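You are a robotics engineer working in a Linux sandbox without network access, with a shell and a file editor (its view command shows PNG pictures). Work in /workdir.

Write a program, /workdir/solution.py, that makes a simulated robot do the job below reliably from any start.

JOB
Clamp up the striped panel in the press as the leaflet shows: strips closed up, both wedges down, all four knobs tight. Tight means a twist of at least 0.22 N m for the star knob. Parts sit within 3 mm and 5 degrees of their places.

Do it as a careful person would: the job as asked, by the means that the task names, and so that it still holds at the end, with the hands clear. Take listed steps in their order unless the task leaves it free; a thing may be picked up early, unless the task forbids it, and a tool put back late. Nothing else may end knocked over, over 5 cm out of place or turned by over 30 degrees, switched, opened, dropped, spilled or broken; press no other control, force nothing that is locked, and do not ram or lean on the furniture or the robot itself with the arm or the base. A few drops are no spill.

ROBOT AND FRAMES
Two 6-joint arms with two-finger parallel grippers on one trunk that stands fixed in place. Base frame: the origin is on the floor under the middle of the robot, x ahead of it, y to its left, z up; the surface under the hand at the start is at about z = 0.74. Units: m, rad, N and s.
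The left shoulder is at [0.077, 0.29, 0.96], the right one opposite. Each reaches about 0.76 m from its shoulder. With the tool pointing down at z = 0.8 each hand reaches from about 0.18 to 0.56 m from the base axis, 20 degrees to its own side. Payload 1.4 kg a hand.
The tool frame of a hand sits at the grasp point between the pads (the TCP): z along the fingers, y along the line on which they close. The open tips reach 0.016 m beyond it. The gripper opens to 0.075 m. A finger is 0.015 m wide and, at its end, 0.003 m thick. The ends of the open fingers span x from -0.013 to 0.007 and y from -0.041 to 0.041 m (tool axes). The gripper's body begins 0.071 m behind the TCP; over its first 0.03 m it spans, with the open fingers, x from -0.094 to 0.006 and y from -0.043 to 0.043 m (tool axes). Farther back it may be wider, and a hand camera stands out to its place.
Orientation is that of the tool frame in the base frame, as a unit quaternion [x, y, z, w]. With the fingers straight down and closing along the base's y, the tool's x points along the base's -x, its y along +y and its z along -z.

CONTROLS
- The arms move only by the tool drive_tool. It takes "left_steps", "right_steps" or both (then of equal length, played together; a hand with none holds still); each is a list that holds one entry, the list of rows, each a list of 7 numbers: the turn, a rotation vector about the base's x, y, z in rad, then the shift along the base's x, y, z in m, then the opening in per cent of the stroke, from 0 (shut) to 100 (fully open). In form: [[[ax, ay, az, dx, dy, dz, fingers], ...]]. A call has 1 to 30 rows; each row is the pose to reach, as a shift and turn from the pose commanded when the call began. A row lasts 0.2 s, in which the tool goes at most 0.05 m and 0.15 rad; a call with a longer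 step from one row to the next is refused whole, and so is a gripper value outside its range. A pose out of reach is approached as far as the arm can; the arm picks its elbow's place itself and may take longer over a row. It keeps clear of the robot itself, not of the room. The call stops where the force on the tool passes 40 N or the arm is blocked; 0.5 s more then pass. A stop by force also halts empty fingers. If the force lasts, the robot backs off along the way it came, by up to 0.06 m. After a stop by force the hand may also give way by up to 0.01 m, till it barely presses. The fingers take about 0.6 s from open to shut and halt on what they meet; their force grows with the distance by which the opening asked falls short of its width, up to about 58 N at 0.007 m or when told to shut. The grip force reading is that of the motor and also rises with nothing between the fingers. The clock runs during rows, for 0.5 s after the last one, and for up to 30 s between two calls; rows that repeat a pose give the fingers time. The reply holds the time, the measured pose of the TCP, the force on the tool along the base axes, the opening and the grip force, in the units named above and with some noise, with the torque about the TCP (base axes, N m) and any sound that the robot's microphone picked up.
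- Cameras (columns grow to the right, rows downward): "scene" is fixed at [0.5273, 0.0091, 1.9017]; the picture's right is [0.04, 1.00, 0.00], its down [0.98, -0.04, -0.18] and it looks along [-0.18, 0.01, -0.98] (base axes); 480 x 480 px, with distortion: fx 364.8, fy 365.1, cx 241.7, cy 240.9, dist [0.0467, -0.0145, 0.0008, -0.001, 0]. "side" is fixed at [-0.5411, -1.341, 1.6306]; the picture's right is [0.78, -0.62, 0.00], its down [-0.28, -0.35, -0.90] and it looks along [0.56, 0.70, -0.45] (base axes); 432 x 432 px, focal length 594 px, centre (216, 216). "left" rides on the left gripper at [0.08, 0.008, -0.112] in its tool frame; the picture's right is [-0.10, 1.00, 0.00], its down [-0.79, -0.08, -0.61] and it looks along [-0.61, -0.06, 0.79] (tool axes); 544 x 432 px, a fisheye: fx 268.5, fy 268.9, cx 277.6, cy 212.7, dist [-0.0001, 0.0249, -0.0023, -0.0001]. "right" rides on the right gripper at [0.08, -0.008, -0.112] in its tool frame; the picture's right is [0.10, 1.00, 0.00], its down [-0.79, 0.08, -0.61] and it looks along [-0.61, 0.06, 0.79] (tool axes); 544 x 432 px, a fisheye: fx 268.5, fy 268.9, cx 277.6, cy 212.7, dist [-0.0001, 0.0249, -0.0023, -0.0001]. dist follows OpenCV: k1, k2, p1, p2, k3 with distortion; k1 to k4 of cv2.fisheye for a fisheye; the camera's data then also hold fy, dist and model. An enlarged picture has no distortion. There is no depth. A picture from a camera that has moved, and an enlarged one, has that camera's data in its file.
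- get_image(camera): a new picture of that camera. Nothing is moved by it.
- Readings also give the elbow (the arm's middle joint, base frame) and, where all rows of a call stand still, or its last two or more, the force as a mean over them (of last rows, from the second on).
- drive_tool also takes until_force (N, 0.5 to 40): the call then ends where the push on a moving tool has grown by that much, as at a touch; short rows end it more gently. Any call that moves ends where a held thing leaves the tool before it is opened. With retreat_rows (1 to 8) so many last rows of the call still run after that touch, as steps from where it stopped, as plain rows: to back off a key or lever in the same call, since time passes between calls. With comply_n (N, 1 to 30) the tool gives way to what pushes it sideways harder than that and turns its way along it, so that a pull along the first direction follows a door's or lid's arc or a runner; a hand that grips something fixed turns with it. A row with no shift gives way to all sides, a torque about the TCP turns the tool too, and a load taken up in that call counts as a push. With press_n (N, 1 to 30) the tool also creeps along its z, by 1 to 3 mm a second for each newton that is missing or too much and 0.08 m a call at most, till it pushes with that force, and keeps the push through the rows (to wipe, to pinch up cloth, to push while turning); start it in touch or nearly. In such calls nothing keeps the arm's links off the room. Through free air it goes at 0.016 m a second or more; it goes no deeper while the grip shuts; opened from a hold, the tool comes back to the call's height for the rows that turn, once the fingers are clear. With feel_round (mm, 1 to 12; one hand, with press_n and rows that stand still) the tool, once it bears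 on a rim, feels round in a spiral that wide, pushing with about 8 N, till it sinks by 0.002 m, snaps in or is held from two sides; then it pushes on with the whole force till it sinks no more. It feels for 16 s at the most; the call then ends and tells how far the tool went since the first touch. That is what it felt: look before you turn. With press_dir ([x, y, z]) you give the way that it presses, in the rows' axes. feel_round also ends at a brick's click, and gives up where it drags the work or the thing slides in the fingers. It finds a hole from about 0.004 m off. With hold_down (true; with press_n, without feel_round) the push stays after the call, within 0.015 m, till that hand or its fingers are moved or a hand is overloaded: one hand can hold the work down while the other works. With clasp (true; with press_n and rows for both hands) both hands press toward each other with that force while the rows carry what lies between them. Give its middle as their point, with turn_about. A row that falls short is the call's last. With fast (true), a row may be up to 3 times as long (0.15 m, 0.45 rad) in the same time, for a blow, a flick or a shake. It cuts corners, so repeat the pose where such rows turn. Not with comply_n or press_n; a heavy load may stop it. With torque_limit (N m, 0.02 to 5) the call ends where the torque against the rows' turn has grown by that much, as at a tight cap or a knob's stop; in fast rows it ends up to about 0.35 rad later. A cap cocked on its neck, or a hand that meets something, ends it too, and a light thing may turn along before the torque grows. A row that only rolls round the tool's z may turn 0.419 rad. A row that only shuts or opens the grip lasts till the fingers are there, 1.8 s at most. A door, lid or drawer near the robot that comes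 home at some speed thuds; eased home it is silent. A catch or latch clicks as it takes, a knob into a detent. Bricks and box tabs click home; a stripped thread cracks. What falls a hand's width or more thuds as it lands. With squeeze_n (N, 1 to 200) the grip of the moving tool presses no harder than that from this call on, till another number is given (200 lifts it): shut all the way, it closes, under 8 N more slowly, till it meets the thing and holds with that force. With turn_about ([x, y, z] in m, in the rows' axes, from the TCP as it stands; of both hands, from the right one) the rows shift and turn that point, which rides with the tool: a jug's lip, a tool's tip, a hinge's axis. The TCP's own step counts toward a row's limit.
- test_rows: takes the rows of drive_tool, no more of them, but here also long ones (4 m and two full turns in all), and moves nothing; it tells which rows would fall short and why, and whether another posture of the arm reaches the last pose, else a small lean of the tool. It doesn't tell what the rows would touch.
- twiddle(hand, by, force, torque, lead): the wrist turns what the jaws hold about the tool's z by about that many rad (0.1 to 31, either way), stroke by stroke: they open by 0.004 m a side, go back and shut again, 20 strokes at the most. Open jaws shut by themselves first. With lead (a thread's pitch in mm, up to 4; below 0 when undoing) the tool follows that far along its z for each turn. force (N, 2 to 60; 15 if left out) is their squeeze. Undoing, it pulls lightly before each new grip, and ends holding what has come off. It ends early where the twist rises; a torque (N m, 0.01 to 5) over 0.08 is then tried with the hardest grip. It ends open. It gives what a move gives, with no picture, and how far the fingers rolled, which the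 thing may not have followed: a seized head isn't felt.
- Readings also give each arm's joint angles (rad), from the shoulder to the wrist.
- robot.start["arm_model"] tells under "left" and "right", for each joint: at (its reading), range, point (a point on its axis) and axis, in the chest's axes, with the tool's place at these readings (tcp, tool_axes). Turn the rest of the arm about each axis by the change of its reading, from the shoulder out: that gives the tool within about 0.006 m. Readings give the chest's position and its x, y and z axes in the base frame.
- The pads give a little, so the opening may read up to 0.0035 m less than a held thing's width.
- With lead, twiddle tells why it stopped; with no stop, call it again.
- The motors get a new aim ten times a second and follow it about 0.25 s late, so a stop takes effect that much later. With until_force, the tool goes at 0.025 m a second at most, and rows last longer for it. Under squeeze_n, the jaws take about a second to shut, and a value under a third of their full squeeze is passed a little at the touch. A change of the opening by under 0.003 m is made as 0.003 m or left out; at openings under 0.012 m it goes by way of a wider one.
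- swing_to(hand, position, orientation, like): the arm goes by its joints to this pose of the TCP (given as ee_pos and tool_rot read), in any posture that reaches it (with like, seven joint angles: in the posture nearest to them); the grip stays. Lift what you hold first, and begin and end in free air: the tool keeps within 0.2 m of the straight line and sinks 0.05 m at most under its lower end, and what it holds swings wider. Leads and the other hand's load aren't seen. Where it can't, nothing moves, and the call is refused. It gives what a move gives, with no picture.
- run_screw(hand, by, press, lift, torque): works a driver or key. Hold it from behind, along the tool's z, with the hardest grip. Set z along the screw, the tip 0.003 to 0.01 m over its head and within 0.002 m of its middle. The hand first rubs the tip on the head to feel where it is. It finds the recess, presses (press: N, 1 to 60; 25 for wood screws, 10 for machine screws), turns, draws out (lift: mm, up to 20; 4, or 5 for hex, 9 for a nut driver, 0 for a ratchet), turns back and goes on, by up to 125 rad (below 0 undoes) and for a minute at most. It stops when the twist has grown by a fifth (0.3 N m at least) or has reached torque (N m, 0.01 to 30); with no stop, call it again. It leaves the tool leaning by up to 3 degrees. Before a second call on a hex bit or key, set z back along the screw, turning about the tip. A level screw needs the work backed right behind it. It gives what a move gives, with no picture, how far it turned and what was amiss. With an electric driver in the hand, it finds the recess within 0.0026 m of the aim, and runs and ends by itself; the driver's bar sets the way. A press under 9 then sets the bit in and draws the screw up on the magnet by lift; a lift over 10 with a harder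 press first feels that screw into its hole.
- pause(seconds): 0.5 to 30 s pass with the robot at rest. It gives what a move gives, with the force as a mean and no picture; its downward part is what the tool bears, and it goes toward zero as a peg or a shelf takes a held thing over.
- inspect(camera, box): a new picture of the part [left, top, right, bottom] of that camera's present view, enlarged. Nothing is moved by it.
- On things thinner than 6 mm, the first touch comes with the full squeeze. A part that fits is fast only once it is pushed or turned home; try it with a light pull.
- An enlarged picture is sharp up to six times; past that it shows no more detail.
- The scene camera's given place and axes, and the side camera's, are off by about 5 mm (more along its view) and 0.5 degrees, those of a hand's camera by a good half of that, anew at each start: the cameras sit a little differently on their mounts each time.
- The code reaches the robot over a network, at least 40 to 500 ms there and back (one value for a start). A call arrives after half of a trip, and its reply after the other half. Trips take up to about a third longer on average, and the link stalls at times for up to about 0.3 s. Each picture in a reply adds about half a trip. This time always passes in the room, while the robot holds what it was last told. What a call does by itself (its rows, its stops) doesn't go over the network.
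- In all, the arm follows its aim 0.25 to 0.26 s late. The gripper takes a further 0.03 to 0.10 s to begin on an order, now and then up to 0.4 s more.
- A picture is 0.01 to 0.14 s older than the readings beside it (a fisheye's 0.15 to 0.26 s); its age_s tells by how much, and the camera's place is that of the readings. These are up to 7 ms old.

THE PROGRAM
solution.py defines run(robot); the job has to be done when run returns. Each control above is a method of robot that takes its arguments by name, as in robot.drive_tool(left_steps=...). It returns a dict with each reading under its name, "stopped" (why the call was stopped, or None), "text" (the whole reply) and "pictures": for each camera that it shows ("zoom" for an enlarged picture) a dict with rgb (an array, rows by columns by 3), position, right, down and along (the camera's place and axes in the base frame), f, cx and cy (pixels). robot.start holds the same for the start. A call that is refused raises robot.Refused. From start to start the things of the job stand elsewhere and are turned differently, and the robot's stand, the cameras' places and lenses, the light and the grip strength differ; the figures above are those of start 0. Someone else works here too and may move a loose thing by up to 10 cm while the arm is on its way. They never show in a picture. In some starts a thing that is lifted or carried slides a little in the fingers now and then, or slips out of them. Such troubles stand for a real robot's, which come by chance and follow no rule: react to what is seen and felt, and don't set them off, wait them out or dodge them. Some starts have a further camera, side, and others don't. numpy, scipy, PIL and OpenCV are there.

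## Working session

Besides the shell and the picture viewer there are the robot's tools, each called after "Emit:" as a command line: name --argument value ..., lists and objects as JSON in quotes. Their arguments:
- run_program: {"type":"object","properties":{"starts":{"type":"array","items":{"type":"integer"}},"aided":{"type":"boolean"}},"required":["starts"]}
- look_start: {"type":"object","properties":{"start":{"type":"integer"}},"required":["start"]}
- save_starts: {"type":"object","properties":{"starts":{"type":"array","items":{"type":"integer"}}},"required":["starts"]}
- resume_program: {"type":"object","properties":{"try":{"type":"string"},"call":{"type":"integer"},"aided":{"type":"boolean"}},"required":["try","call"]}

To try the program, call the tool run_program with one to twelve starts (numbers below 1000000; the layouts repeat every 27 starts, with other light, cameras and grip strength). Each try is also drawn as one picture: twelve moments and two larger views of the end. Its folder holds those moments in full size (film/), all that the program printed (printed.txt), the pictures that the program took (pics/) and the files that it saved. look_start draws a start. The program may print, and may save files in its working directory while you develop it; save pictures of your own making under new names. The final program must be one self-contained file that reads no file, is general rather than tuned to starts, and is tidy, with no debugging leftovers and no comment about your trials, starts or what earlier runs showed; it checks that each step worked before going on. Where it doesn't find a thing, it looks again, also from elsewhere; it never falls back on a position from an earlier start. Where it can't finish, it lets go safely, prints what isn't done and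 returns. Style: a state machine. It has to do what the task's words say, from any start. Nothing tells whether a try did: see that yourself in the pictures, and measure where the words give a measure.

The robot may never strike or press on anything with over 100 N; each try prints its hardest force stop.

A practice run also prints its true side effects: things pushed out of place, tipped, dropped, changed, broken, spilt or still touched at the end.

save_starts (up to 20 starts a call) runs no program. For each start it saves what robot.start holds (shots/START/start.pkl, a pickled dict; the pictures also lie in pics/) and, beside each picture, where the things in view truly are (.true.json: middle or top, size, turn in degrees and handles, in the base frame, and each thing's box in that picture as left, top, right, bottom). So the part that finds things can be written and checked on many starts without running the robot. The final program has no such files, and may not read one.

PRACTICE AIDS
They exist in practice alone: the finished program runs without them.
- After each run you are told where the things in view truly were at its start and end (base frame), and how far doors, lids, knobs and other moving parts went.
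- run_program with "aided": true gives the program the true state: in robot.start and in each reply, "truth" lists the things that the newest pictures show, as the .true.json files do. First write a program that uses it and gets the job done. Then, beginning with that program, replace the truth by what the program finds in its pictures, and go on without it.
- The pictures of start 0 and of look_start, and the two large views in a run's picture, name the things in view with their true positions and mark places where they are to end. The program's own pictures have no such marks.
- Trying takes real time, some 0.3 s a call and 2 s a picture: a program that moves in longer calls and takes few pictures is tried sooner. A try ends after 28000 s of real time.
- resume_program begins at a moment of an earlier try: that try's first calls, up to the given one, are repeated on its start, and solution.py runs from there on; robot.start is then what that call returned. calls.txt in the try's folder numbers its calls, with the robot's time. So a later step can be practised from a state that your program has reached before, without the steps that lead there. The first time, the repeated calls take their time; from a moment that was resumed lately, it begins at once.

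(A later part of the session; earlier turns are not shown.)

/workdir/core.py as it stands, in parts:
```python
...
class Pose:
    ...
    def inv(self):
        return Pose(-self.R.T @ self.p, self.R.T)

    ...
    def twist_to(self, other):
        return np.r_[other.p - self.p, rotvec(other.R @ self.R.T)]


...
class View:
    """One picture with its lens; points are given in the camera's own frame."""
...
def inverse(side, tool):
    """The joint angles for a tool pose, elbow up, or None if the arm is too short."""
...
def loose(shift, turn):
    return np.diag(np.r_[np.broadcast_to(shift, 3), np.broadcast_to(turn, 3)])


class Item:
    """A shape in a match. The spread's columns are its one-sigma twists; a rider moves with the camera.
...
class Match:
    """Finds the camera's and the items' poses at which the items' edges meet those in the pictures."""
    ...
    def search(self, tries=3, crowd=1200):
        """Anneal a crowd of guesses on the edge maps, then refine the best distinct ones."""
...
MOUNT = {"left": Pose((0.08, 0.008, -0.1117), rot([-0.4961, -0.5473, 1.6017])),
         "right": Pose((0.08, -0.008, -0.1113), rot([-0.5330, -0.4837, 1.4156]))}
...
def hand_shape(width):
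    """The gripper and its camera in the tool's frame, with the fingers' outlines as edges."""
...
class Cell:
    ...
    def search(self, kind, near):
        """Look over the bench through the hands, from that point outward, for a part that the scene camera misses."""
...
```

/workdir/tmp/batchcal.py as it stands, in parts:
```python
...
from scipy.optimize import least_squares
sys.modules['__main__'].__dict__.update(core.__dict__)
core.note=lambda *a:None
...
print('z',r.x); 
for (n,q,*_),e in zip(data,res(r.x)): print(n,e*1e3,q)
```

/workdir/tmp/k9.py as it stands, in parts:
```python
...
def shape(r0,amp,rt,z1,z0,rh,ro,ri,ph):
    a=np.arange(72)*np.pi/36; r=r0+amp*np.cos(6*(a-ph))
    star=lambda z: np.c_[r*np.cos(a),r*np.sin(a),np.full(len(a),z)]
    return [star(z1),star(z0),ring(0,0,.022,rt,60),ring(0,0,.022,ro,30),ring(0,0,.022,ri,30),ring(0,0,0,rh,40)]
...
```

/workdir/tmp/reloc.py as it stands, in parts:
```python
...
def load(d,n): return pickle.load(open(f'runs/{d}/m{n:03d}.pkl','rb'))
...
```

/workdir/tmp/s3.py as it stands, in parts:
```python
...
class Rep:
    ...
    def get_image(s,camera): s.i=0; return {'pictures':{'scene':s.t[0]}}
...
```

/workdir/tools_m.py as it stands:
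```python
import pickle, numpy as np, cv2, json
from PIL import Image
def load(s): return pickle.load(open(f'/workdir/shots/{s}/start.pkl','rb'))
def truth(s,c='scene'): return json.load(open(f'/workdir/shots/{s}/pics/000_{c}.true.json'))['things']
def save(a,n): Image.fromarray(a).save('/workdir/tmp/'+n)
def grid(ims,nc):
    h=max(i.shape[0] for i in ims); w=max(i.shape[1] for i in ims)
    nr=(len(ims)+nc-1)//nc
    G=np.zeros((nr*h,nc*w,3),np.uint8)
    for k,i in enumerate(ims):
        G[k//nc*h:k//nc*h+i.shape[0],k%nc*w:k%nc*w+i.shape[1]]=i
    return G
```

```bash
cd /workdir; grep -B3 -A16 "^fingers 0.8795" runs/085_start470/notes.txt | cut -c1-260; cat >> tmp/batchcal.py <<'E'
E
sed -e 's/^r=least_squares(\(.*\))$/r=least_squares(\1,loss="soft_l1")/' -e 's/^for (n,q,\*_),e in zip(data,res(r.x)): print(n,e\*1e3,q)/for k,((n,q,*_),e) in enumerate(zip(data,res(r.x))):\n    if q[2]<0.8 or np.abs(e[:3]).max()>0.003: print("   ",n,e*1e3,q)/' tmp/batchcal.py > tmp/batchcal2.py; (for s in 470 459 462 464 465; do for h in left right; do echo $s $h; python tmp/batchcal2.py 085_start$s $h 92 | tail -n +2; done; done > tmp/bc1.txt &  for s in 467 468 473 475 478; do for h in left right; do echo $s $h; python tmp/batchcal2.py 085_start$s $h 92| tail -n +2; done; done > tmp/bc2.txt; wait); cat tmp/bc1.txt tmp/bc2.txt | cut -c1-170
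```

```text
look left agree 0.8257 cam [1.84 0.81 0.04 1.5  2.57 2.68] [('press', 1052, 0.83, 0.0)]
  pic 3
STATE CALIBRATE 21 40.7
fingers 0.8795
move left 20 dq [-0.74 -7.87 -2.06  2.09  0.71 -8.18] dp [-0.67 -0.32  1.6 ] F [1.  1.4 2.1] [-0.05 -0.03  0.  ] w 0.0751
  still moving [-0.34 -0.38  0.32] 0.5457
move right 25 dq [  2.49 -14.27  79.06 -63.75   6.51   5.55] dp [  1.19   1.33 -12.64] F [-14.8 -12.   -6.5] [ 0.14 -0.2   0.01] w 0.0751
look right agree 0.937 cam [  0.7  -22.11  -1.85 -70.75  49.12  30.61] [('press', 1190, 0.96, 0.0), ('wide walnut', 119, 0.98, 0.97), ('narrow walnut', 164, 0.87, 0.81), ('bar', 25, 1.0, 1.0), ('bar', 62, 0.94, 0.8), ('narrow ash', 127, 0.76, 0.74)]
  pic 4
move right 11 dq [  1.34   5.65 -22.14   6.77  -0.29   0.07] dp [2.16 2.71 3.62] F [5.5 3.3 2.6] [-0.08  0.06 -0.08] w 0.0751
  still moving [-0.31 -0.27 -0.44] 1.0577
  still moving [-0.97 -0.79 -1.7 ] 1.0629
look right agree 0.9282 cam [10.61  5.05  2.44 -6.12  5.82 -3.57] [('press', 1040, 0.93, 0.0), ('wedge', 81, 0.88, 0.69)]
  pic 5
STATE LAY_STRIP 36 69.4
move right 24 dq [ -3.07 -13.96   2.75  -1.38  -1.41   2.19] dp [-0.23  1.    1.17] F [ 0.2 -2.4  1.6] [ 0.04 -0.02  0.02] w 0.0751
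move left 20 dq [ 0.78 -5.41  2.68 -7.9   3.58  3.7 ] dp [0.97 1.28 2.65] F [0.7 0.3 2.2] [-0.06  0.03  0.04] w 0.0751
look left agree 0.7759 cam [-3.32 -1.06 -2.13 -1.29  1.83  0.56] [('wide ash', 149, 0.78, 0.73), ('narrow ash', 40, 0.8, 0.8), ('wide ash', 58, 0.79, 0.75), ('narrow walnut', 152, 0.76, 0.29)]
  pic 6
GROOVE 1 0.15 88 [136.86  94.89 104.04 105.26 163.44] 5.2593 [0.47 0.54 0.74]
470 left
z [-0.23  0.95 -0.62  0.64 -0.81 -0.71  0.55 -0.51 -0.14 -0.2  -0.37  0.65  0.19  0.18 -0.11  0.7   0.34  0.1   0.    0.    0.    0.    0.    0.   -0.33]
470 right
z [ 0.17 -0.21 -2.11  2.31  1.61 -0.85  1.44 -0.38  0.15 -1.17  1.31  0.44  0.92 -0.01  0.37 -0.77  0.3  -0.13  0.    0.    0.    0.    0.    0.    0.18]
    4 [-11.49  -8.29  -4.62   2.85  -1.98   1.32] [0.64 1.06 0.54 1.21 1.61 0.14]
459 left
z [-0.3  -0.56 -0.01 -1.43 -1.91 -1.04 -0.77  0.21 -0.03  0.31 -0.25  0.96  0.27  0.09 -0.   -0.75  0.52  0.14  0.    0.    0.    0.    0.    0.   -0.26]
459 right
z [ 0.08 -0.23  0.79 -1.22 -0.39  1.23 -0.38  0.12  0.63 -0.68  0.03  0.19  0.55 -0.03  0.49  0.24  0.5   0.16 -0.    0.    0.    0.    0.    0.   -0.  ]
462 left
z [ 0.11  0.85  0.65 -0.06  0.15 -0.05 -0.2   0.13  0.1   0.49 -1.   -0.26  0.41  0.18  0.08  0.78 -0.01 -0.01 -0.    0.    0.    0.    0.    0.   -0.88]
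    2 [ 0.94 -0.15  0.1   0.71  0.24  1.84] [0.71 1.03 0.61 1.13 2.06 0.93]
    12 [-0.27 -1.26 -0.35 -2.14  1.01 -4.02] [ 0.63  1.07  0.77  1.18  1.44 -0.93]
    47 [-0.58 -1.48 -0.2  -1.5   0.61 -4.32] [ 0.64  1.07  0.76  1.18  1.44 -0.93]
462 right
z [ 0.27 -1.72  0.06 -1.68  3.78 -0.74 -1.12  0.37  1.18 -0.01  1.62  0.81  1.   -0.04  1.27 -0.52  0.82 -0.12  0.    0.    0.    0.    0.    0.    0.49]
464 left
z [-0.07 -0.35  0.05  0.84  0.13 -1.42  1.14 -1.28 -0.04  0.88  0.04  0.18  0.24  0.19  0.02  0.11  0.24  0.15  0.    0.    0.    0.    0.    0.   -0.25]
    2 [-0.05  1.85 -0.63 -3.43 -1.41  3.2 ] [0.86 1.04 0.57 1.21 2.11 1.13]
464 right
z [-0.12  0.56  1.58  1.51 -0.66 -0.72  1.6  -1.3   0.28  0.92 -0.39 -0.28  0.53 -0.06  0.64 -0.41 -0.31 -0.11  0.    0.    0.    0.    0.    0.   -0.41]
    18 [-0.13 -1.41  0.23 -2.99 -3.45 -0.89] [0.98 1.2  0.69 1.09 1.68 0.91]
    19 [-2.17  0.57 -0.51 -3.42 -1.71  3.31] [0.97 1.19 0.74 1.03 1.68 0.92]
465 left
z [-0.11 -0.06  0.21 -0.02  0.22 -1.49  0.98 -0.44  0.09  0.03  0.01  0.27  0.17  0.31  0.02 -0.16  0.63  0.14  0.    0.    0.    0.    0.    0.   -0.28]
    1 [-0.43  0.74 -0.57 -1.39 -3.47  1.02] [0.55 0.92 0.75 1.14 1.56 0.05]
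    2 [ 0.64 -0.37 -0.51  0.44 -1.31  1.05] [0.71 1.03 0.6  1.14 2.06 0.96]
    12 [-0.46 -0.92 -0.29 -2.09  0.63 -3.71] [ 0.63  1.06  0.78  1.18  1.44 -0.89]
    20 [-0.14 -1.09 -0.38 -1.97  0.83 -4.17] [ 0.63  1.07  0.78  1.17  1.44 -0.88]
465 right
z [-0.18  0.72  0.23  1.01 -1.59  0.3   1.76 -0.53  0.68 -0.89 -0.2  -0.49  0.74 -0.06  1.4  -0.33  0.27  0.06  0.    0.    0.    0.    0.    0.    0.32]
467 left
z [-0.06  1.   -0.44 -1.91  1.99  0.25 -1.38  1.08  0.32 -0.32 -0.72  0.14  0.19  0.09 -0.27 -0.51 -0.05 -0.06  0.    0.    0.    0.    0.    0.   -0.57]
    47 [ 0.37 -0.94 -0.39 -0.62  1.48 -0.61] [-0.01  1.19  0.7   1.12  1.26 -1.45]
467 right
z [ 0.29 -0.47  0.48 -0.74  1.39  0.46 -0.35  1.2   0.95 -0.32  0.44  0.91  0.75 -0.09  1.2  -0.32  1.03  0.09 -0.    0.    0.    0.    0.    0.    0.19]
468 left
z [ 0.2  -0.04 -0.86 -1.29 -0.76 -1.09 -0.51 -0.12 -0.12  0.5  -0.29 -0.52  0.03  0.17 -0.49  0.32  0.35  0.13  0.    0.    0.    0.    0.    0.   -0.22]
    11 [-0.44 -0.79  0.16 -0.73  1.45 -2.94] [ 0.76  1.07  0.77  1.21  1.46 -0.78]
    19 [-0.47 -0.79 -0.04 -0.4   2.3  -3.46] [ 0.76  1.08  0.73  1.24  1.45 -0.78]
468 right
z [-0.39  0.03  1.27  2.65 -1.73  0.48  1.37 -0.33 -0.44  0.7  -0.17 -1.65  0.85  0.02  0.43 -0.5   0.36  0.08 -0.    0.    0.    0.    0.    0.   -0.67]
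473 left
z [ 0.17 -1.42 -0.16 -0.05  1.17  1.57  0.24 -0.49  0.33  0.47  1.33 -0.45  0.59  0.16  0.19  0.36 -0.26 -0.19  0.    0.    0.    0.    0.    0.   -1.04]
    18 [-0.08  0.13 -0.11 -1.62 -0.1  -1.49] [ 0.41  1.06  0.78  1.22  1.4  -1.21]
473 right
z [-0.06  0.02 -0.24 -0.69 -0.23 -1.1  -0.14 -0.41  0.46 -0.68  0.19 -0.15  0.4  -0.3   0.12 -0.61  0.83 -0.12  0.    0.    0.    0.    0.    0.   -0.18]
    4 [ 1.02 -1.84  0.6   0.91 -0.33 -3.08] [ 0.6   0.99  0.6   1.18  1.24 -0.76]
475 left
z [ 0.27  0.32  0.1  -0.76 -0.63  0.09  0.75  1.64 -0.04  0.22 -0.38 -0.79  0.34  0.23 -0.46  1.46  0.94 -0.04  0.    0.    0.    0.    0.    0.    0.19]
    1 [ 0.2   0.21  0.39  1.12 -1.19  1.7 ] [ 0.56  0.99  0.63  1.18  1.23 -0.8 ]
    8 [-0.91  3.14 -3.13 -7.41 -3.32 -8.46] [ 0.18  0.55  2.35 -0.68  1.75  0.12]
475 right
z [-0.38 -0.24  0.04 -0.7  -1.54  0.22  0.12  1.55  0.62 -1.16  0.11 -1.69  0.63 -0.16  0.81 -0.79 -0.04  0.06  0.    0.    0.    0.    0.    0.   -0.52]
    2 [-0.1  -0.1   0.45 -3.14 -0.5  -1.68] [ 0.37  0.94  0.73  1.15  1.52 -0.13]
    30 [-0.35  1.35 -0.05  1.15  0.07  3.96] [ 0.44  1.09  0.73  1.24  1.45 -1.14]
    37 [-0.26  1.52 -0.14  0.95 -0.49  4.35] [ 0.43  1.1   0.7   1.26  1.44 -1.15]
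478 left
z [ 0.19  0.6  -0.24 -3.04 -0.43 -0.95 -1.94  0.59  0.1  -0.42 -1.1  -0.52  0.15  0.27 -0.14 -0.42 -0.16  0.11  0.    0.    0.    0.    0.    0.   -0.95]
    1 [-0.71  1.85 -0.21 -1.09  0.59  0.2 ] [0.65 0.94 0.69 1.17 1.61 0.14]
478 right
z [-0.24 -0.26 -0.23  0.25  1.06 -0.42 -0.62  0.67  0.5  -0.25  0.3  -0.68  0.75 -0.05  1.08 -1.01 -0.07 -0.07 -0.    0.    0.    0.    0.    0.    0.25]
```

```bash
cd /workdir; sed -n 18,36p runs/085_start470/calls.txt | cut -c1-250; ls runs/085_start470/pics | sed -n 1,60p | tr '\n' ' '; grep -n "^CALL" runs/085_start470/notes.txt | head -12 | cut -c1-600; cat tmp/main_dev.py
```

```text
18 34.6 s get_image
19 39.6 s drive_tool
20 40.7 s pause
21 40.8 s get_image
22 41.2 s inspect
23 48.0 s drive_tool
24 50.0 s drive_tool
25 50.9 s swing_to
26 57.8 s drive_tool
27 59.3 s drive_tool
28 60.4 s pause
29 61.5 s pause
30 62.6 s pause
31 62.7 s get_image
32 66.2 s drive_tool
33 67.2 s pause
34 68.3 s pause
35 69.4 s pause
36 69.5 s get_image
000_left.json 000_left.png 000_right.json 000_right.png 000_scene.json 000_scene.png 000_side.json 000_side.png 003_scene.json 003_scene.png 004_zoom.json 004_zoom.png 005_zoom.json 005_zoom.png 006_zoom.json 006_zoom.png 007_zoom.json 007_zoom.png 008_zoom.json 008_zoom.png 009_zoom.json 009_zoom.png 010_zoom.json 010_zoom.png 011_zoom.json 011_zoom.png 012_zoom.json 012_zoom.png 017_left.json 017_left.png 021_left.json 021_left.png 025_left.json 025_left.png 026_zoom.json 026_zoom.png 037_right.json 037_right.png 043_right.json 043_right.png 051_left.json 051_left.png 052_zoom.json 052_zoom.png 056_left.json 056_left.png 057_zoom.json 057_zoom.png 060_left.json 060_left.png 067_left.json 067_left.png 071_left.json 071_left.png 077_left.json 077_left.png 081_left.json 081_left.png 088_left.json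 088_left.png import sys; sys.path.insert(0,'/workdir/frozen'); import core; sys.path.insert(0,'/workdir')
from dev import *
def run(robot):
    f='/workdir/tmp/resume.txt'; DEV.halt=open('/workdir/tmp/halt.txt').read().split(); DEV.report=['DRIVE_WEDGES','SET_BAR','CHECK']
    with suppress(Halt):
        if os.path.exists(f):
            path,*state=open(f).read().split(); os.remove(f); job=restore(robot,path); job.troubles=[]
            job.run(State[state[0]] if state else next(iter(job.steps_left())))
        else: Job(Counted(robot)).run()
```

```bash
cd /workdir; cat > solution.py <<'E'
def run(robot):
    print(robot.start["text"])
    for k in range(3):
        print(robot.pause(seconds=0.5)["text"])
    robot.get_image(camera="right")
    robot.get_image(camera="scene")
    robot.get_image(camera="side")
    print(robot.pause(seconds=5)["text"])
    robot.get_image(camera="right")
E
```

```text
(no output)
```

Emit:
resume_program --try "085_start470" --call 27 --aided true

```text
start 470: the program ran to its end; ended at 69 s after 8 calls; force stops 0; side effects: none; picture: runs/086_start470/film.png
truly, at the start (base frame, m): wide ash strip middle [0.42, 0.4, 0.749], turned 5.0 degrees; narrow walnut strip middle [0.479, 0.49, 0.749], turned 176.0 degrees; narrow ash strip middle [0.48, -0.098, 0.749], turned 2.0 degrees; wide walnut strip middle [0.444, -0.168, 0.749], turned -1.0 degrees; narrow ash strip middle [0.457, 0.338, 0.749], turned -2.0 degrees; narrow walnut strip middle [0.473, 0.268, 0.749], turned -2.0 degrees; wide ash strip middle [0.472, 0.542, 0.749], turned -175.0 degrees; press wedge middle [0.33, -0.01, 0.763], turned -38.0 degrees; oak clamping bar middle [0.435, -0.247, 0.75], turned -88.0 degrees; press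 wedge middle [0.535, -0.412, 0.763], turned 163.0 degrees; oak clamping bar middle [0.484, -0.3, 0.75], turned -87.0 degrees; star knob middle [0.407, -0.36, 0.751], turned 177.0 degrees; star knob middle [0.472, -0.371, 0.751], turned 87.0 degrees; star knob middle [0.728, -0.321, 0.751], turned -49.0 degrees; star knob middle [0.804, -0.228, 0.751], turned -115.0 degrees; model divider middle [0.395, -0.523, 0.8], turned -90.0 degrees
truly, at the end (base frame, m): wide ash strip middle [0.42, 0.4, 0.749], turned 5.0 degrees; narrow walnut strip middle [0.479, 0.49, 0.749], turned 176.0 degrees; narrow ash strip middle [0.48, -0.098, 0.749], turned 2.0 degrees; wide walnut strip middle [0.444, -0.168, 0.749], turned -1.0 degrees; narrow ash strip middle [0.457, 0.338, 0.749], turned -2.0 degrees; narrow walnut strip middle [0.473, 0.268, 0.749], turned -2.0 degrees; wide ash strip middle [0.472, 0.542, 0.749], turned -175.0 degrees; press wedge middle [0.33, -0.01, 0.763], turned -38.0 degrees; oak clamping bar middle [0.435, -0.247, 0.75], turned -88.0 degrees; press wedge middle [0.535, -0.412, 0.763], turned 163.0 degrees; oak clamping bar middle [0.484, -0.3, 0.75], turned -87.0 degrees; star knob middle [0.407, -0.36, 0.751], turned 177.0 degrees; star knob middle [0.472, -0.371, 0.751], turned 87.0 degrees; star knob middle [0.728, -0.321, 0.751], turned -49.0 degrees; star knob middle [0.804, -0.228, 0.751], turned -115.0 degrees; leaflet middle [0.789, 0.062, 0.873], turned -100.0 degrees
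position: [0.0001, -0.0001, 0.9601]
chest axes: [[1.0, 0.0, 0.0], [0.0, 1.0, 0.0], [0.0, 0.0, 1.0]]
clock: 61.5
left_ee_pos: [0.0793, 0.4692, 1.0017]
left_tool_rot: [-0.661, 0.75, 0.001, 0.001]
left_ft_force: [0.3, -1.0, 0.6]
left_mean force: [-0.37, -0.58, 0.15]
left_moment: [-0.04, -0.01, -0.02]
left_grip_width: 0.0751
left_grip_force: 0.1
left_joint angles: [-1.454, -0.222, 0.0, 1.934, 1.424, 1.571, -0.009]
left_elbow: [0.0561, 0.262, 1.218]
right_ee_pos: [0.4871, 0.0194, 0.8995]
right_tool_rot: [-0.243, 0.956, 0.044, 0.158]
right_ft_force: [-16.3, -11.9, -5.3]
right_mean force: [-15.71, -11.68, -5.83]
right_moment: [0.14, -0.17, -0.02]
right_grip_width: 0.0751
right_grip_force: 0.1
right_joint angles: [0.642, 1.058, 0.0, 0.546, 1.21, 1.611, 0.14]
right_elbow: [0.26, -0.1501, 1.089]
chest position: [0.0001, -0.0001, 0.9601]
chest axes: [[1.0, 0.0, 0.0], [0.0, 1.0, 0.0], [0.0, 0.0, 1.0]]
clock: 62.6
left_ee_pos: [0.0793, 0.4692, 1.0016]
left_tool_rot: [-0.661, 0.75, 0.001, 0.001]
left_ft_force: [0.1, -1.0, 1.3]
left_mean force: [-0.08, -0.42, 0.46]
left_moment: [-0.04, -0.01, 0.0]
left_grip_width: 0.0751
left_grip_force: 0.1
left_joint angles: [-1.454, -0.222, 0.0, 1.934, 1.424, 1.571, -0.009]
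left_elbow: [0.0561, 0.262, 1.218]
right_ee_pos: [0.4871, 0.0194, 0.8994]
right_tool_rot: [-0.243, 0.956, 0.044, 0.158]
right_ft_force: [-15.8, -11.4, -7.3]
right_mean force: [-15.59, -11.92, -6.1]
right_moment: [0.11, -0.15, 0.04]
right_grip_width: 0.0751
right_grip_force: 0.0
right_joint angles: [0.642, 1.059, 0.0, 0.546, 1.21, 1.611, 0.14]
right_elbow: [0.26, -0.1501, 1.089]
chest position: [0.0001, -0.0001, 0.9601]
chest axes: [[1.0, 0.0, 0.0], [0.0, 1.0, 0.0], [0.0, 0.0, 1.0]]
clock: 68.6
left_ee_pos: [0.0793, 0.4692, 1.0015]
left_tool_rot: [-0.661, 0.75, 0.001, 0.001]
left_ft_force: [0.0, -0.1, -0.7]
left_mean force: [-0.02, -0.67, 0.21]
left_moment: [-0.01, 0.01, 0.0]
left_grip_width: 0.0751
left_grip_force: 0.0
left_joint angles: [-1.454, -0.22, 0.0, 1.936, 1.424, 1.571, -0.009]
left_elbow: [0.0561, 0.262, 1.218]
right_ee_pos: [0.4869, 0.0194, 0.8989]
right_tool_rot: [-0.243, 0.956, 0.044, 0.158]
right_ft_force: [-14.9, -11.9, -5.9]
right_mean force: [-15.49, -11.76, -5.88]
right_moment: [0.13, -0.16, 0.0]
right_grip_width: 0.0751
right_grip_force: 0.1
right_joint angles: [0.644, 1.059, 0.0, 0.546, 1.21, 1.611, 0.14]
right_elbow: [0.26, -0.1501, 1.089]
chest position: [0.0001, -0.0001, 0.9601]
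chest axes: [[1.0, 0.0, 0.0], [0.0, 1.0, 0.0], [0.0, 0.0, 1.0]]
```

```bash
cd /workdir; ls runs/086_start470/pics; python - <<'E'
from PIL import Image
import glob
fs=sorted(glob.glob('/workdir/runs/086_start470/pics/*.png'))[-4:]
ims=[Image.open(f).convert('RGB') for f in fs]
ims=[im.resize((int(im.width*700/im.height),700)) for im in ims]
out=Image.new('RGB',(1600,1400))
for k,im in enumerate(ims): out.paste(im,((k%2)*880,(k//2)*700))
out.save('/workdir/tmp/mont.png'); print(fs)
E
```

```text
039_right.json
039_right.png
040_scene.json
040_scene.png
041_side.json
041_side.png
044_right.json
044_right.png
['/workdir/runs/086_start470/pics/039_right.png', '/workdir/runs/086_start470/pics/040_scene.png', '/workdir/runs/086_start470/pics/041_side.png', '/workdir/runs/086_start470/pics/044_right.png']
```

View /workdir/tmp/mont.png

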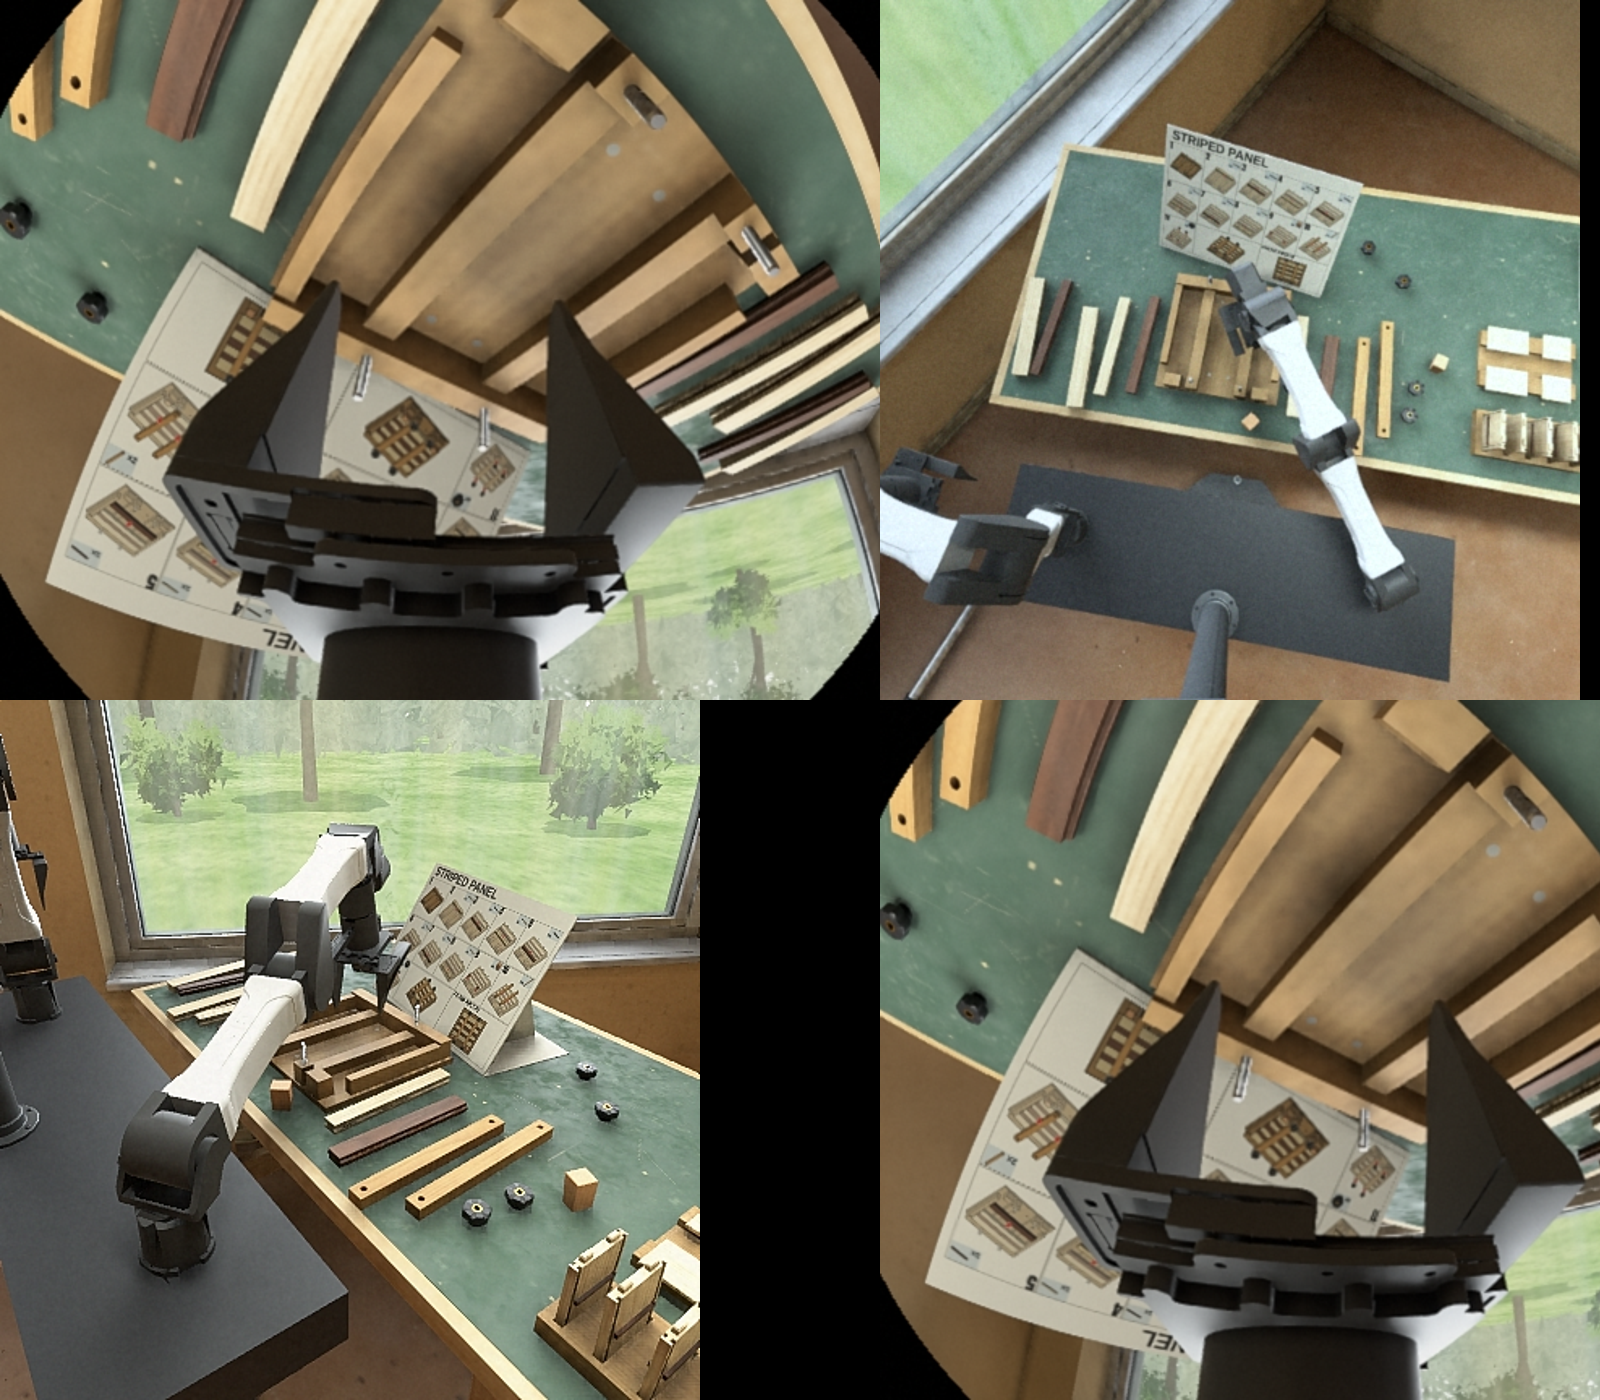

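```bash
cd /workdir; cat > solution.py <<'E'
import numpy as np
def run(robot):
    robot.pause(seconds=1)
    robot.get_image(camera="right")
    d=-np.array([0.8,0.6,0])
    for k in [0.005]*6+[0.02,0.02]+[-0.02,-0.02]+[-0.005]*6:
        robot.drive_tool(right_steps=[[[0,0,0,*(d*k).tolist(),100]]*4])
        r=robot.pause(seconds=1)
        print(r["right_ee_pos"],r["right_ft_force"],r["right_joint angles"])
        robot.get_image(camera="right")
E
```

```text
(no output)
```

Emit:
resume_program --try "085_start470" --call 27 --aided true

```text
start 470: the program ran to its end; ended at 111 s after 50 calls; force stops 0; side effects: none; picture: runs/087_start470/film.png
truly, at the start (base frame, m): wide ash strip middle [0.42, 0.4, 0.749], turned 5.0 degrees; narrow walnut strip middle [0.479, 0.49, 0.749], turned 176.0 degrees; narrow ash strip middle [0.48, -0.098, 0.749], turned 2.0 degrees; wide walnut strip middle [0.444, -0.168, 0.749], turned -1.0 degrees; narrow ash strip middle [0.457, 0.338, 0.749], turned -2.0 degrees; narrow walnut strip middle [0.473, 0.268, 0.749], turned -2.0 degrees; wide ash strip middle [0.472, 0.542, 0.749], turned -175.0 degrees; press wedge middle [0.33, -0.01, 0.763], turned -38.0 degrees; oak clamping bar middle [0.435, -0.247, 0.75], turned -88.0 degrees; press wedge middle [0.535, -0.412, 0.763], turned 163.0 degrees; oak clamping bar middle [0.484, -0.3, 0.75], turned -87.0 degrees; star knob middle [0.407, -0.36, 0.751], turned 177.0 degrees; star knob middle [0.472, -0.371, 0.751], turned 87.0 degrees; star knob middle [0.728, -0.321, 0.751], turned -49.0 degrees; star knob middle [0.804, -0.228, 0.751], turned -115.0 degrees; model divider middle [0.395, -0.523, 0.8], turned -90.0 degrees
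truly, at the end (base frame, m): wide ash strip middle [0.42, 0.4, 0.749], turned 5.0 degrees; narrow walnut strip middle [0.479, 0.49, 0.749], turned 176.0 degrees; narrow ash strip middle [0.48, -0.098, 0.749], turned 2.0 degrees; wide walnut strip middle [0.444, -0.168, 0.749], turned -1.0 degrees; narrow ash strip middle [0.457, 0.338, 0.749], turned -2.0 degrees; narrow walnut strip middle [0.473, 0.268, 0.749], turned -2.0 degrees; wide ash strip middle [0.472, 0.542, 0.749], turned -175.0 degrees; press wedge middle [0.33, -0.01, 0.763], turned -38.0 degrees; oak clamping bar middle [0.435, -0.247, 0.75], turned -88.0 degrees; press wedge middle [0.535, -0.412, 0.763], turned 163.0 degrees; oak clamping bar middle [0.484, -0.3, 0.75], turned -87.0 degrees; star knob middle [0.407, -0.36, 0.751], turned 177.0 degrees; star knob middle [0.472, -0.371, 0.751], turned 87.0 degrees; star knob middle [0.728, -0.321, 0.751], turned -49.0 degrees; star knob middle [0.804, -0.228, 0.751], turned -115.0 degrees; leaflet middle [0.789, 0.062, 0.873], turned -100.0 degrees
[0.4781, 0.0132, 0.8849] [8.3, 6.9, 1.2] [0.644, 1.073, 0.0, 0.569, 1.23, 1.611, 0.14]
[0.4746, 0.011, 0.8925] [7.5, 5.8, 1.5] [0.644, 1.005, 0.0, 0.67, 1.182, 1.611, 0.14]
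[0.4716, 0.0089, 0.895] [5.8, 5.2, 2.3] [0.646, 0.956, 0.0, 0.752, 1.14, 1.611, 0.14]
[0.4672, 0.0053, 0.8929] [6.2, 5.3, 1.1] [0.644, 0.93, 0.0, 0.81, 1.117, 1.611, 0.14]
[0.4627, 0.0017, 0.8936] [4.8, 4.4, 2.1] [0.644, 0.89, 0.0, 0.88, 1.086, 1.611, 0.14]
[0.4591, -0.0011, 0.8936] [4.8, 3.4, 0.8] [0.644, 0.86, 0.0, 0.934, 1.059, 1.611, 0.14]
[0.4444, -0.0118, 0.8961] [4.7, 3.2, 1.2] [0.644, 0.754, 0.0, 1.112, 0.983, 1.613, 0.141]
[0.4281, -0.024, 0.8951] [3.9, 2.8, 1.0] [0.644, 0.665, 0.0, 1.265, 0.923, 1.613, 0.141]
[0.445, -0.0107, 0.9068] [-4.3, -3.2, -2.2] [0.646, 0.716, 0.0, 1.138, 0.958, 1.613, 0.141]
[0.4604, -0.0001, 0.9042] [-5.9, -4.2, -2.0] [0.644, 0.82, 0.0, 0.965, 1.031, 1.611, 0.14]
[0.4659, 0.0041, 0.9071] [-5.0, -2.8, -2.0] [0.644, 0.853, 0.0, 0.897, 1.061, 1.611, 0.14]
[0.4699, 0.0074, 0.9076] [-5.1, -4.7, -1.7] [0.644, 0.887, 0.0, 0.834, 1.091, 1.611, 0.14]
[0.4743, 0.01, 0.9074] [-5.9, -4.8, -1.7] [0.644, 0.922, 0.0, 0.771, 1.119, 1.611, 0.14]
[0.4776, 0.0128, 0.9067] [-6.7, -4.7, -2.7] [0.644, 0.963, 0.0, 0.698, 1.155, 1.611, 0.14]
[0.4822, 0.0164, 0.9095] [-7.9, -5.1, -2.0] [0.644, 1.007, 0.0, 0.604, 1.199, 1.611, 0.14]
[0.4849, 0.0187, 0.8926] [-21.2, -16.2, -9.1] [0.644, 1.065, 0.0, 0.56, 1.204, 1.611, 0.14]
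```

```bash
cd /workdir; cat > tmp/x87.py <<'E'
import sys,glob,os; sys.path.insert(0,'/workdir')
from dev import *
import core
from core import *
sys.modules['__main__'].__dict__.update(core.__dict__)
m=pickle.load(open('runs/085_start470/m004.pkl','rb'))
press=[i for i in m.items if len(i.shape.studs)==4][0]
j0=json.load(open('runs/085_start470/pics/000_right.json'))
off=m.views[0].given.inv@m.camera
for f in sorted(glob.glob('runs/087_start470/pics/*right.png')):
    j=json.load(open(f.replace('.png','.json'))); j['rgb']=np.array(Image.open(f).convert('RGB')); v=View({**j0,**j})
    cam=v.given@off
    k=Match([v],cam,loose(0.008,0.01),[Item(press.shape,press.pose),Item(hand_shape(0.075),cam@MOUNT['right'].inv,rides=True,measured=False)]).search()
    print(f[-13:],'%.2f'%k.agree,cam.twist_to(k.camera)*1e3,'q',inverse(-1,v.given@MOUNT['right'].inv), v.given.p*1e3, k.camera.p*1e3)
E
python tmp/x87.py
```

```text
038_right.png 0.94 [-0.13  0.22  0.29 -0.54 -0.34  0.36] q [0.64 1.06 0.54 1.21 1.61 0.14] [393.7 -41.7 978.8] [395.89 -66.32 978.53]
042_right.png 0.95 [ 3.15  2.37  0.7  -3.19  4.38  0.01] q [0.64 1.08 0.56 1.23 1.61 0.14] [388.8 -45.  970.5] [394.29 -67.48 971.4 ]
045_right.png 0.95 [ 7.31  4.77  2.6  -2.66  3.85 -0.46] q [0.64 1.01 0.66 1.18 1.61 0.14] [384.  -47.8 976.7] [393.65 -67.88 979.31]
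049_right.png 0.93 [ 9.04  6.28  3.87 -2.54  3.84 -0.05] q [0.64 0.96 0.75 1.14 1.61 0.14] [380.4 -50.7 977.9] [391.78 -69.27 981.66]
052_right.png 0.90 [ 9.64  7.1   3.99 -3.4   4.06  0.33] q [0.64 0.93 0.81 1.12 1.61 0.14] [376.7 -53.6 976.9] [388.68 -71.36 980.89]
056_right.png 0.89 [10.49  7.99  4.63 -3.94  3.64  0.92] q [0.64 0.89 0.88 1.09 1.61 0.14] [372.  -57.2 977.2] [384.82 -74.06 981.81]
059_right.png 0.92 [10.51  8.36  4.57 -3.85  3.55  0.62] q [0.64 0.86 0.93 1.06 1.61 0.14] [368.5 -59.9 977.3] [381.33 -76.4  981.85]
063_right.png 0.92 [11.51  8.84  5.52 -3.69  3.62  1.2 ] q [0.64 0.76 1.11 0.98 1.61 0.14] [353.2 -70.9 978.9] [367.02 -86.91 984.33]
066_right.png 0.90 [11.75  9.26  5.2  -1.9   2.29  1.73] q [0.64 0.67 1.26 0.92 1.61 0.14] [337.2 -82.9 978.7] [351.24 -98.49 983.84]
070_right.png 0.94 [11.78  8.74  6.85 -2.63  1.82  0.93] q [0.64 0.72 1.13 0.96 1.61 0.14] [351.9 -71.7 985.7] [366.02 -87.8  991.98]
073_right.png 0.93 [10.97  8.43  5.8  -3.39  1.79  0.64] q [0.64 0.82 0.96 1.03 1.61 0.14] [367.4 -60.5 984.3] [380.7  -76.91 989.59]
077_right.png 0.91 [10.81  7.88  5.76 -2.12  1.77  0.81] q [0.64 0.85 0.9  1.06 1.61 0.14] [372.3 -56.9 986.2] [385.44 -73.87 991.38]
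080_right.png 0.91 [10.31  7.03  5.21 -1.5   2.05  0.58] q [0.64 0.89 0.83 1.09 1.61 0.14] [376.4 -53.5 986.7] [389.05 -71.31 991.34]
084_right.png 0.95 [ 9.19  7.01  4.89 -1.61  2.33  1.29] q [0.64 0.92 0.77 1.12 1.61 0.14] [380.7 -51.1 986.3] [392.21 -68.94 990.62]
087_right.png 0.96 [ 7.78  5.89  4.23 -2.38  2.33  0.24] q [0.64 0.97 0.69 1.16 1.61 0.14] [384.5 -48.2 986.1] [394.63 -67.15 989.81]
091_right.png 0.96 [ 4.74  3.07  3.14 -1.44  2.12  0.14] q [0.64 1.01 0.6  1.2  1.61 0.14] [388.5 -44.7 988. ] [395.59 -66.47 990.54]
094_right.png 0.95 [ 1.2   0.54 -0.11  0.86 -2.03 -0.41] q [0.64 1.07 0.56 1.21 1.61 0.14] [392.4 -41.7 973.6] [395.96 -66.01 973.14]
```

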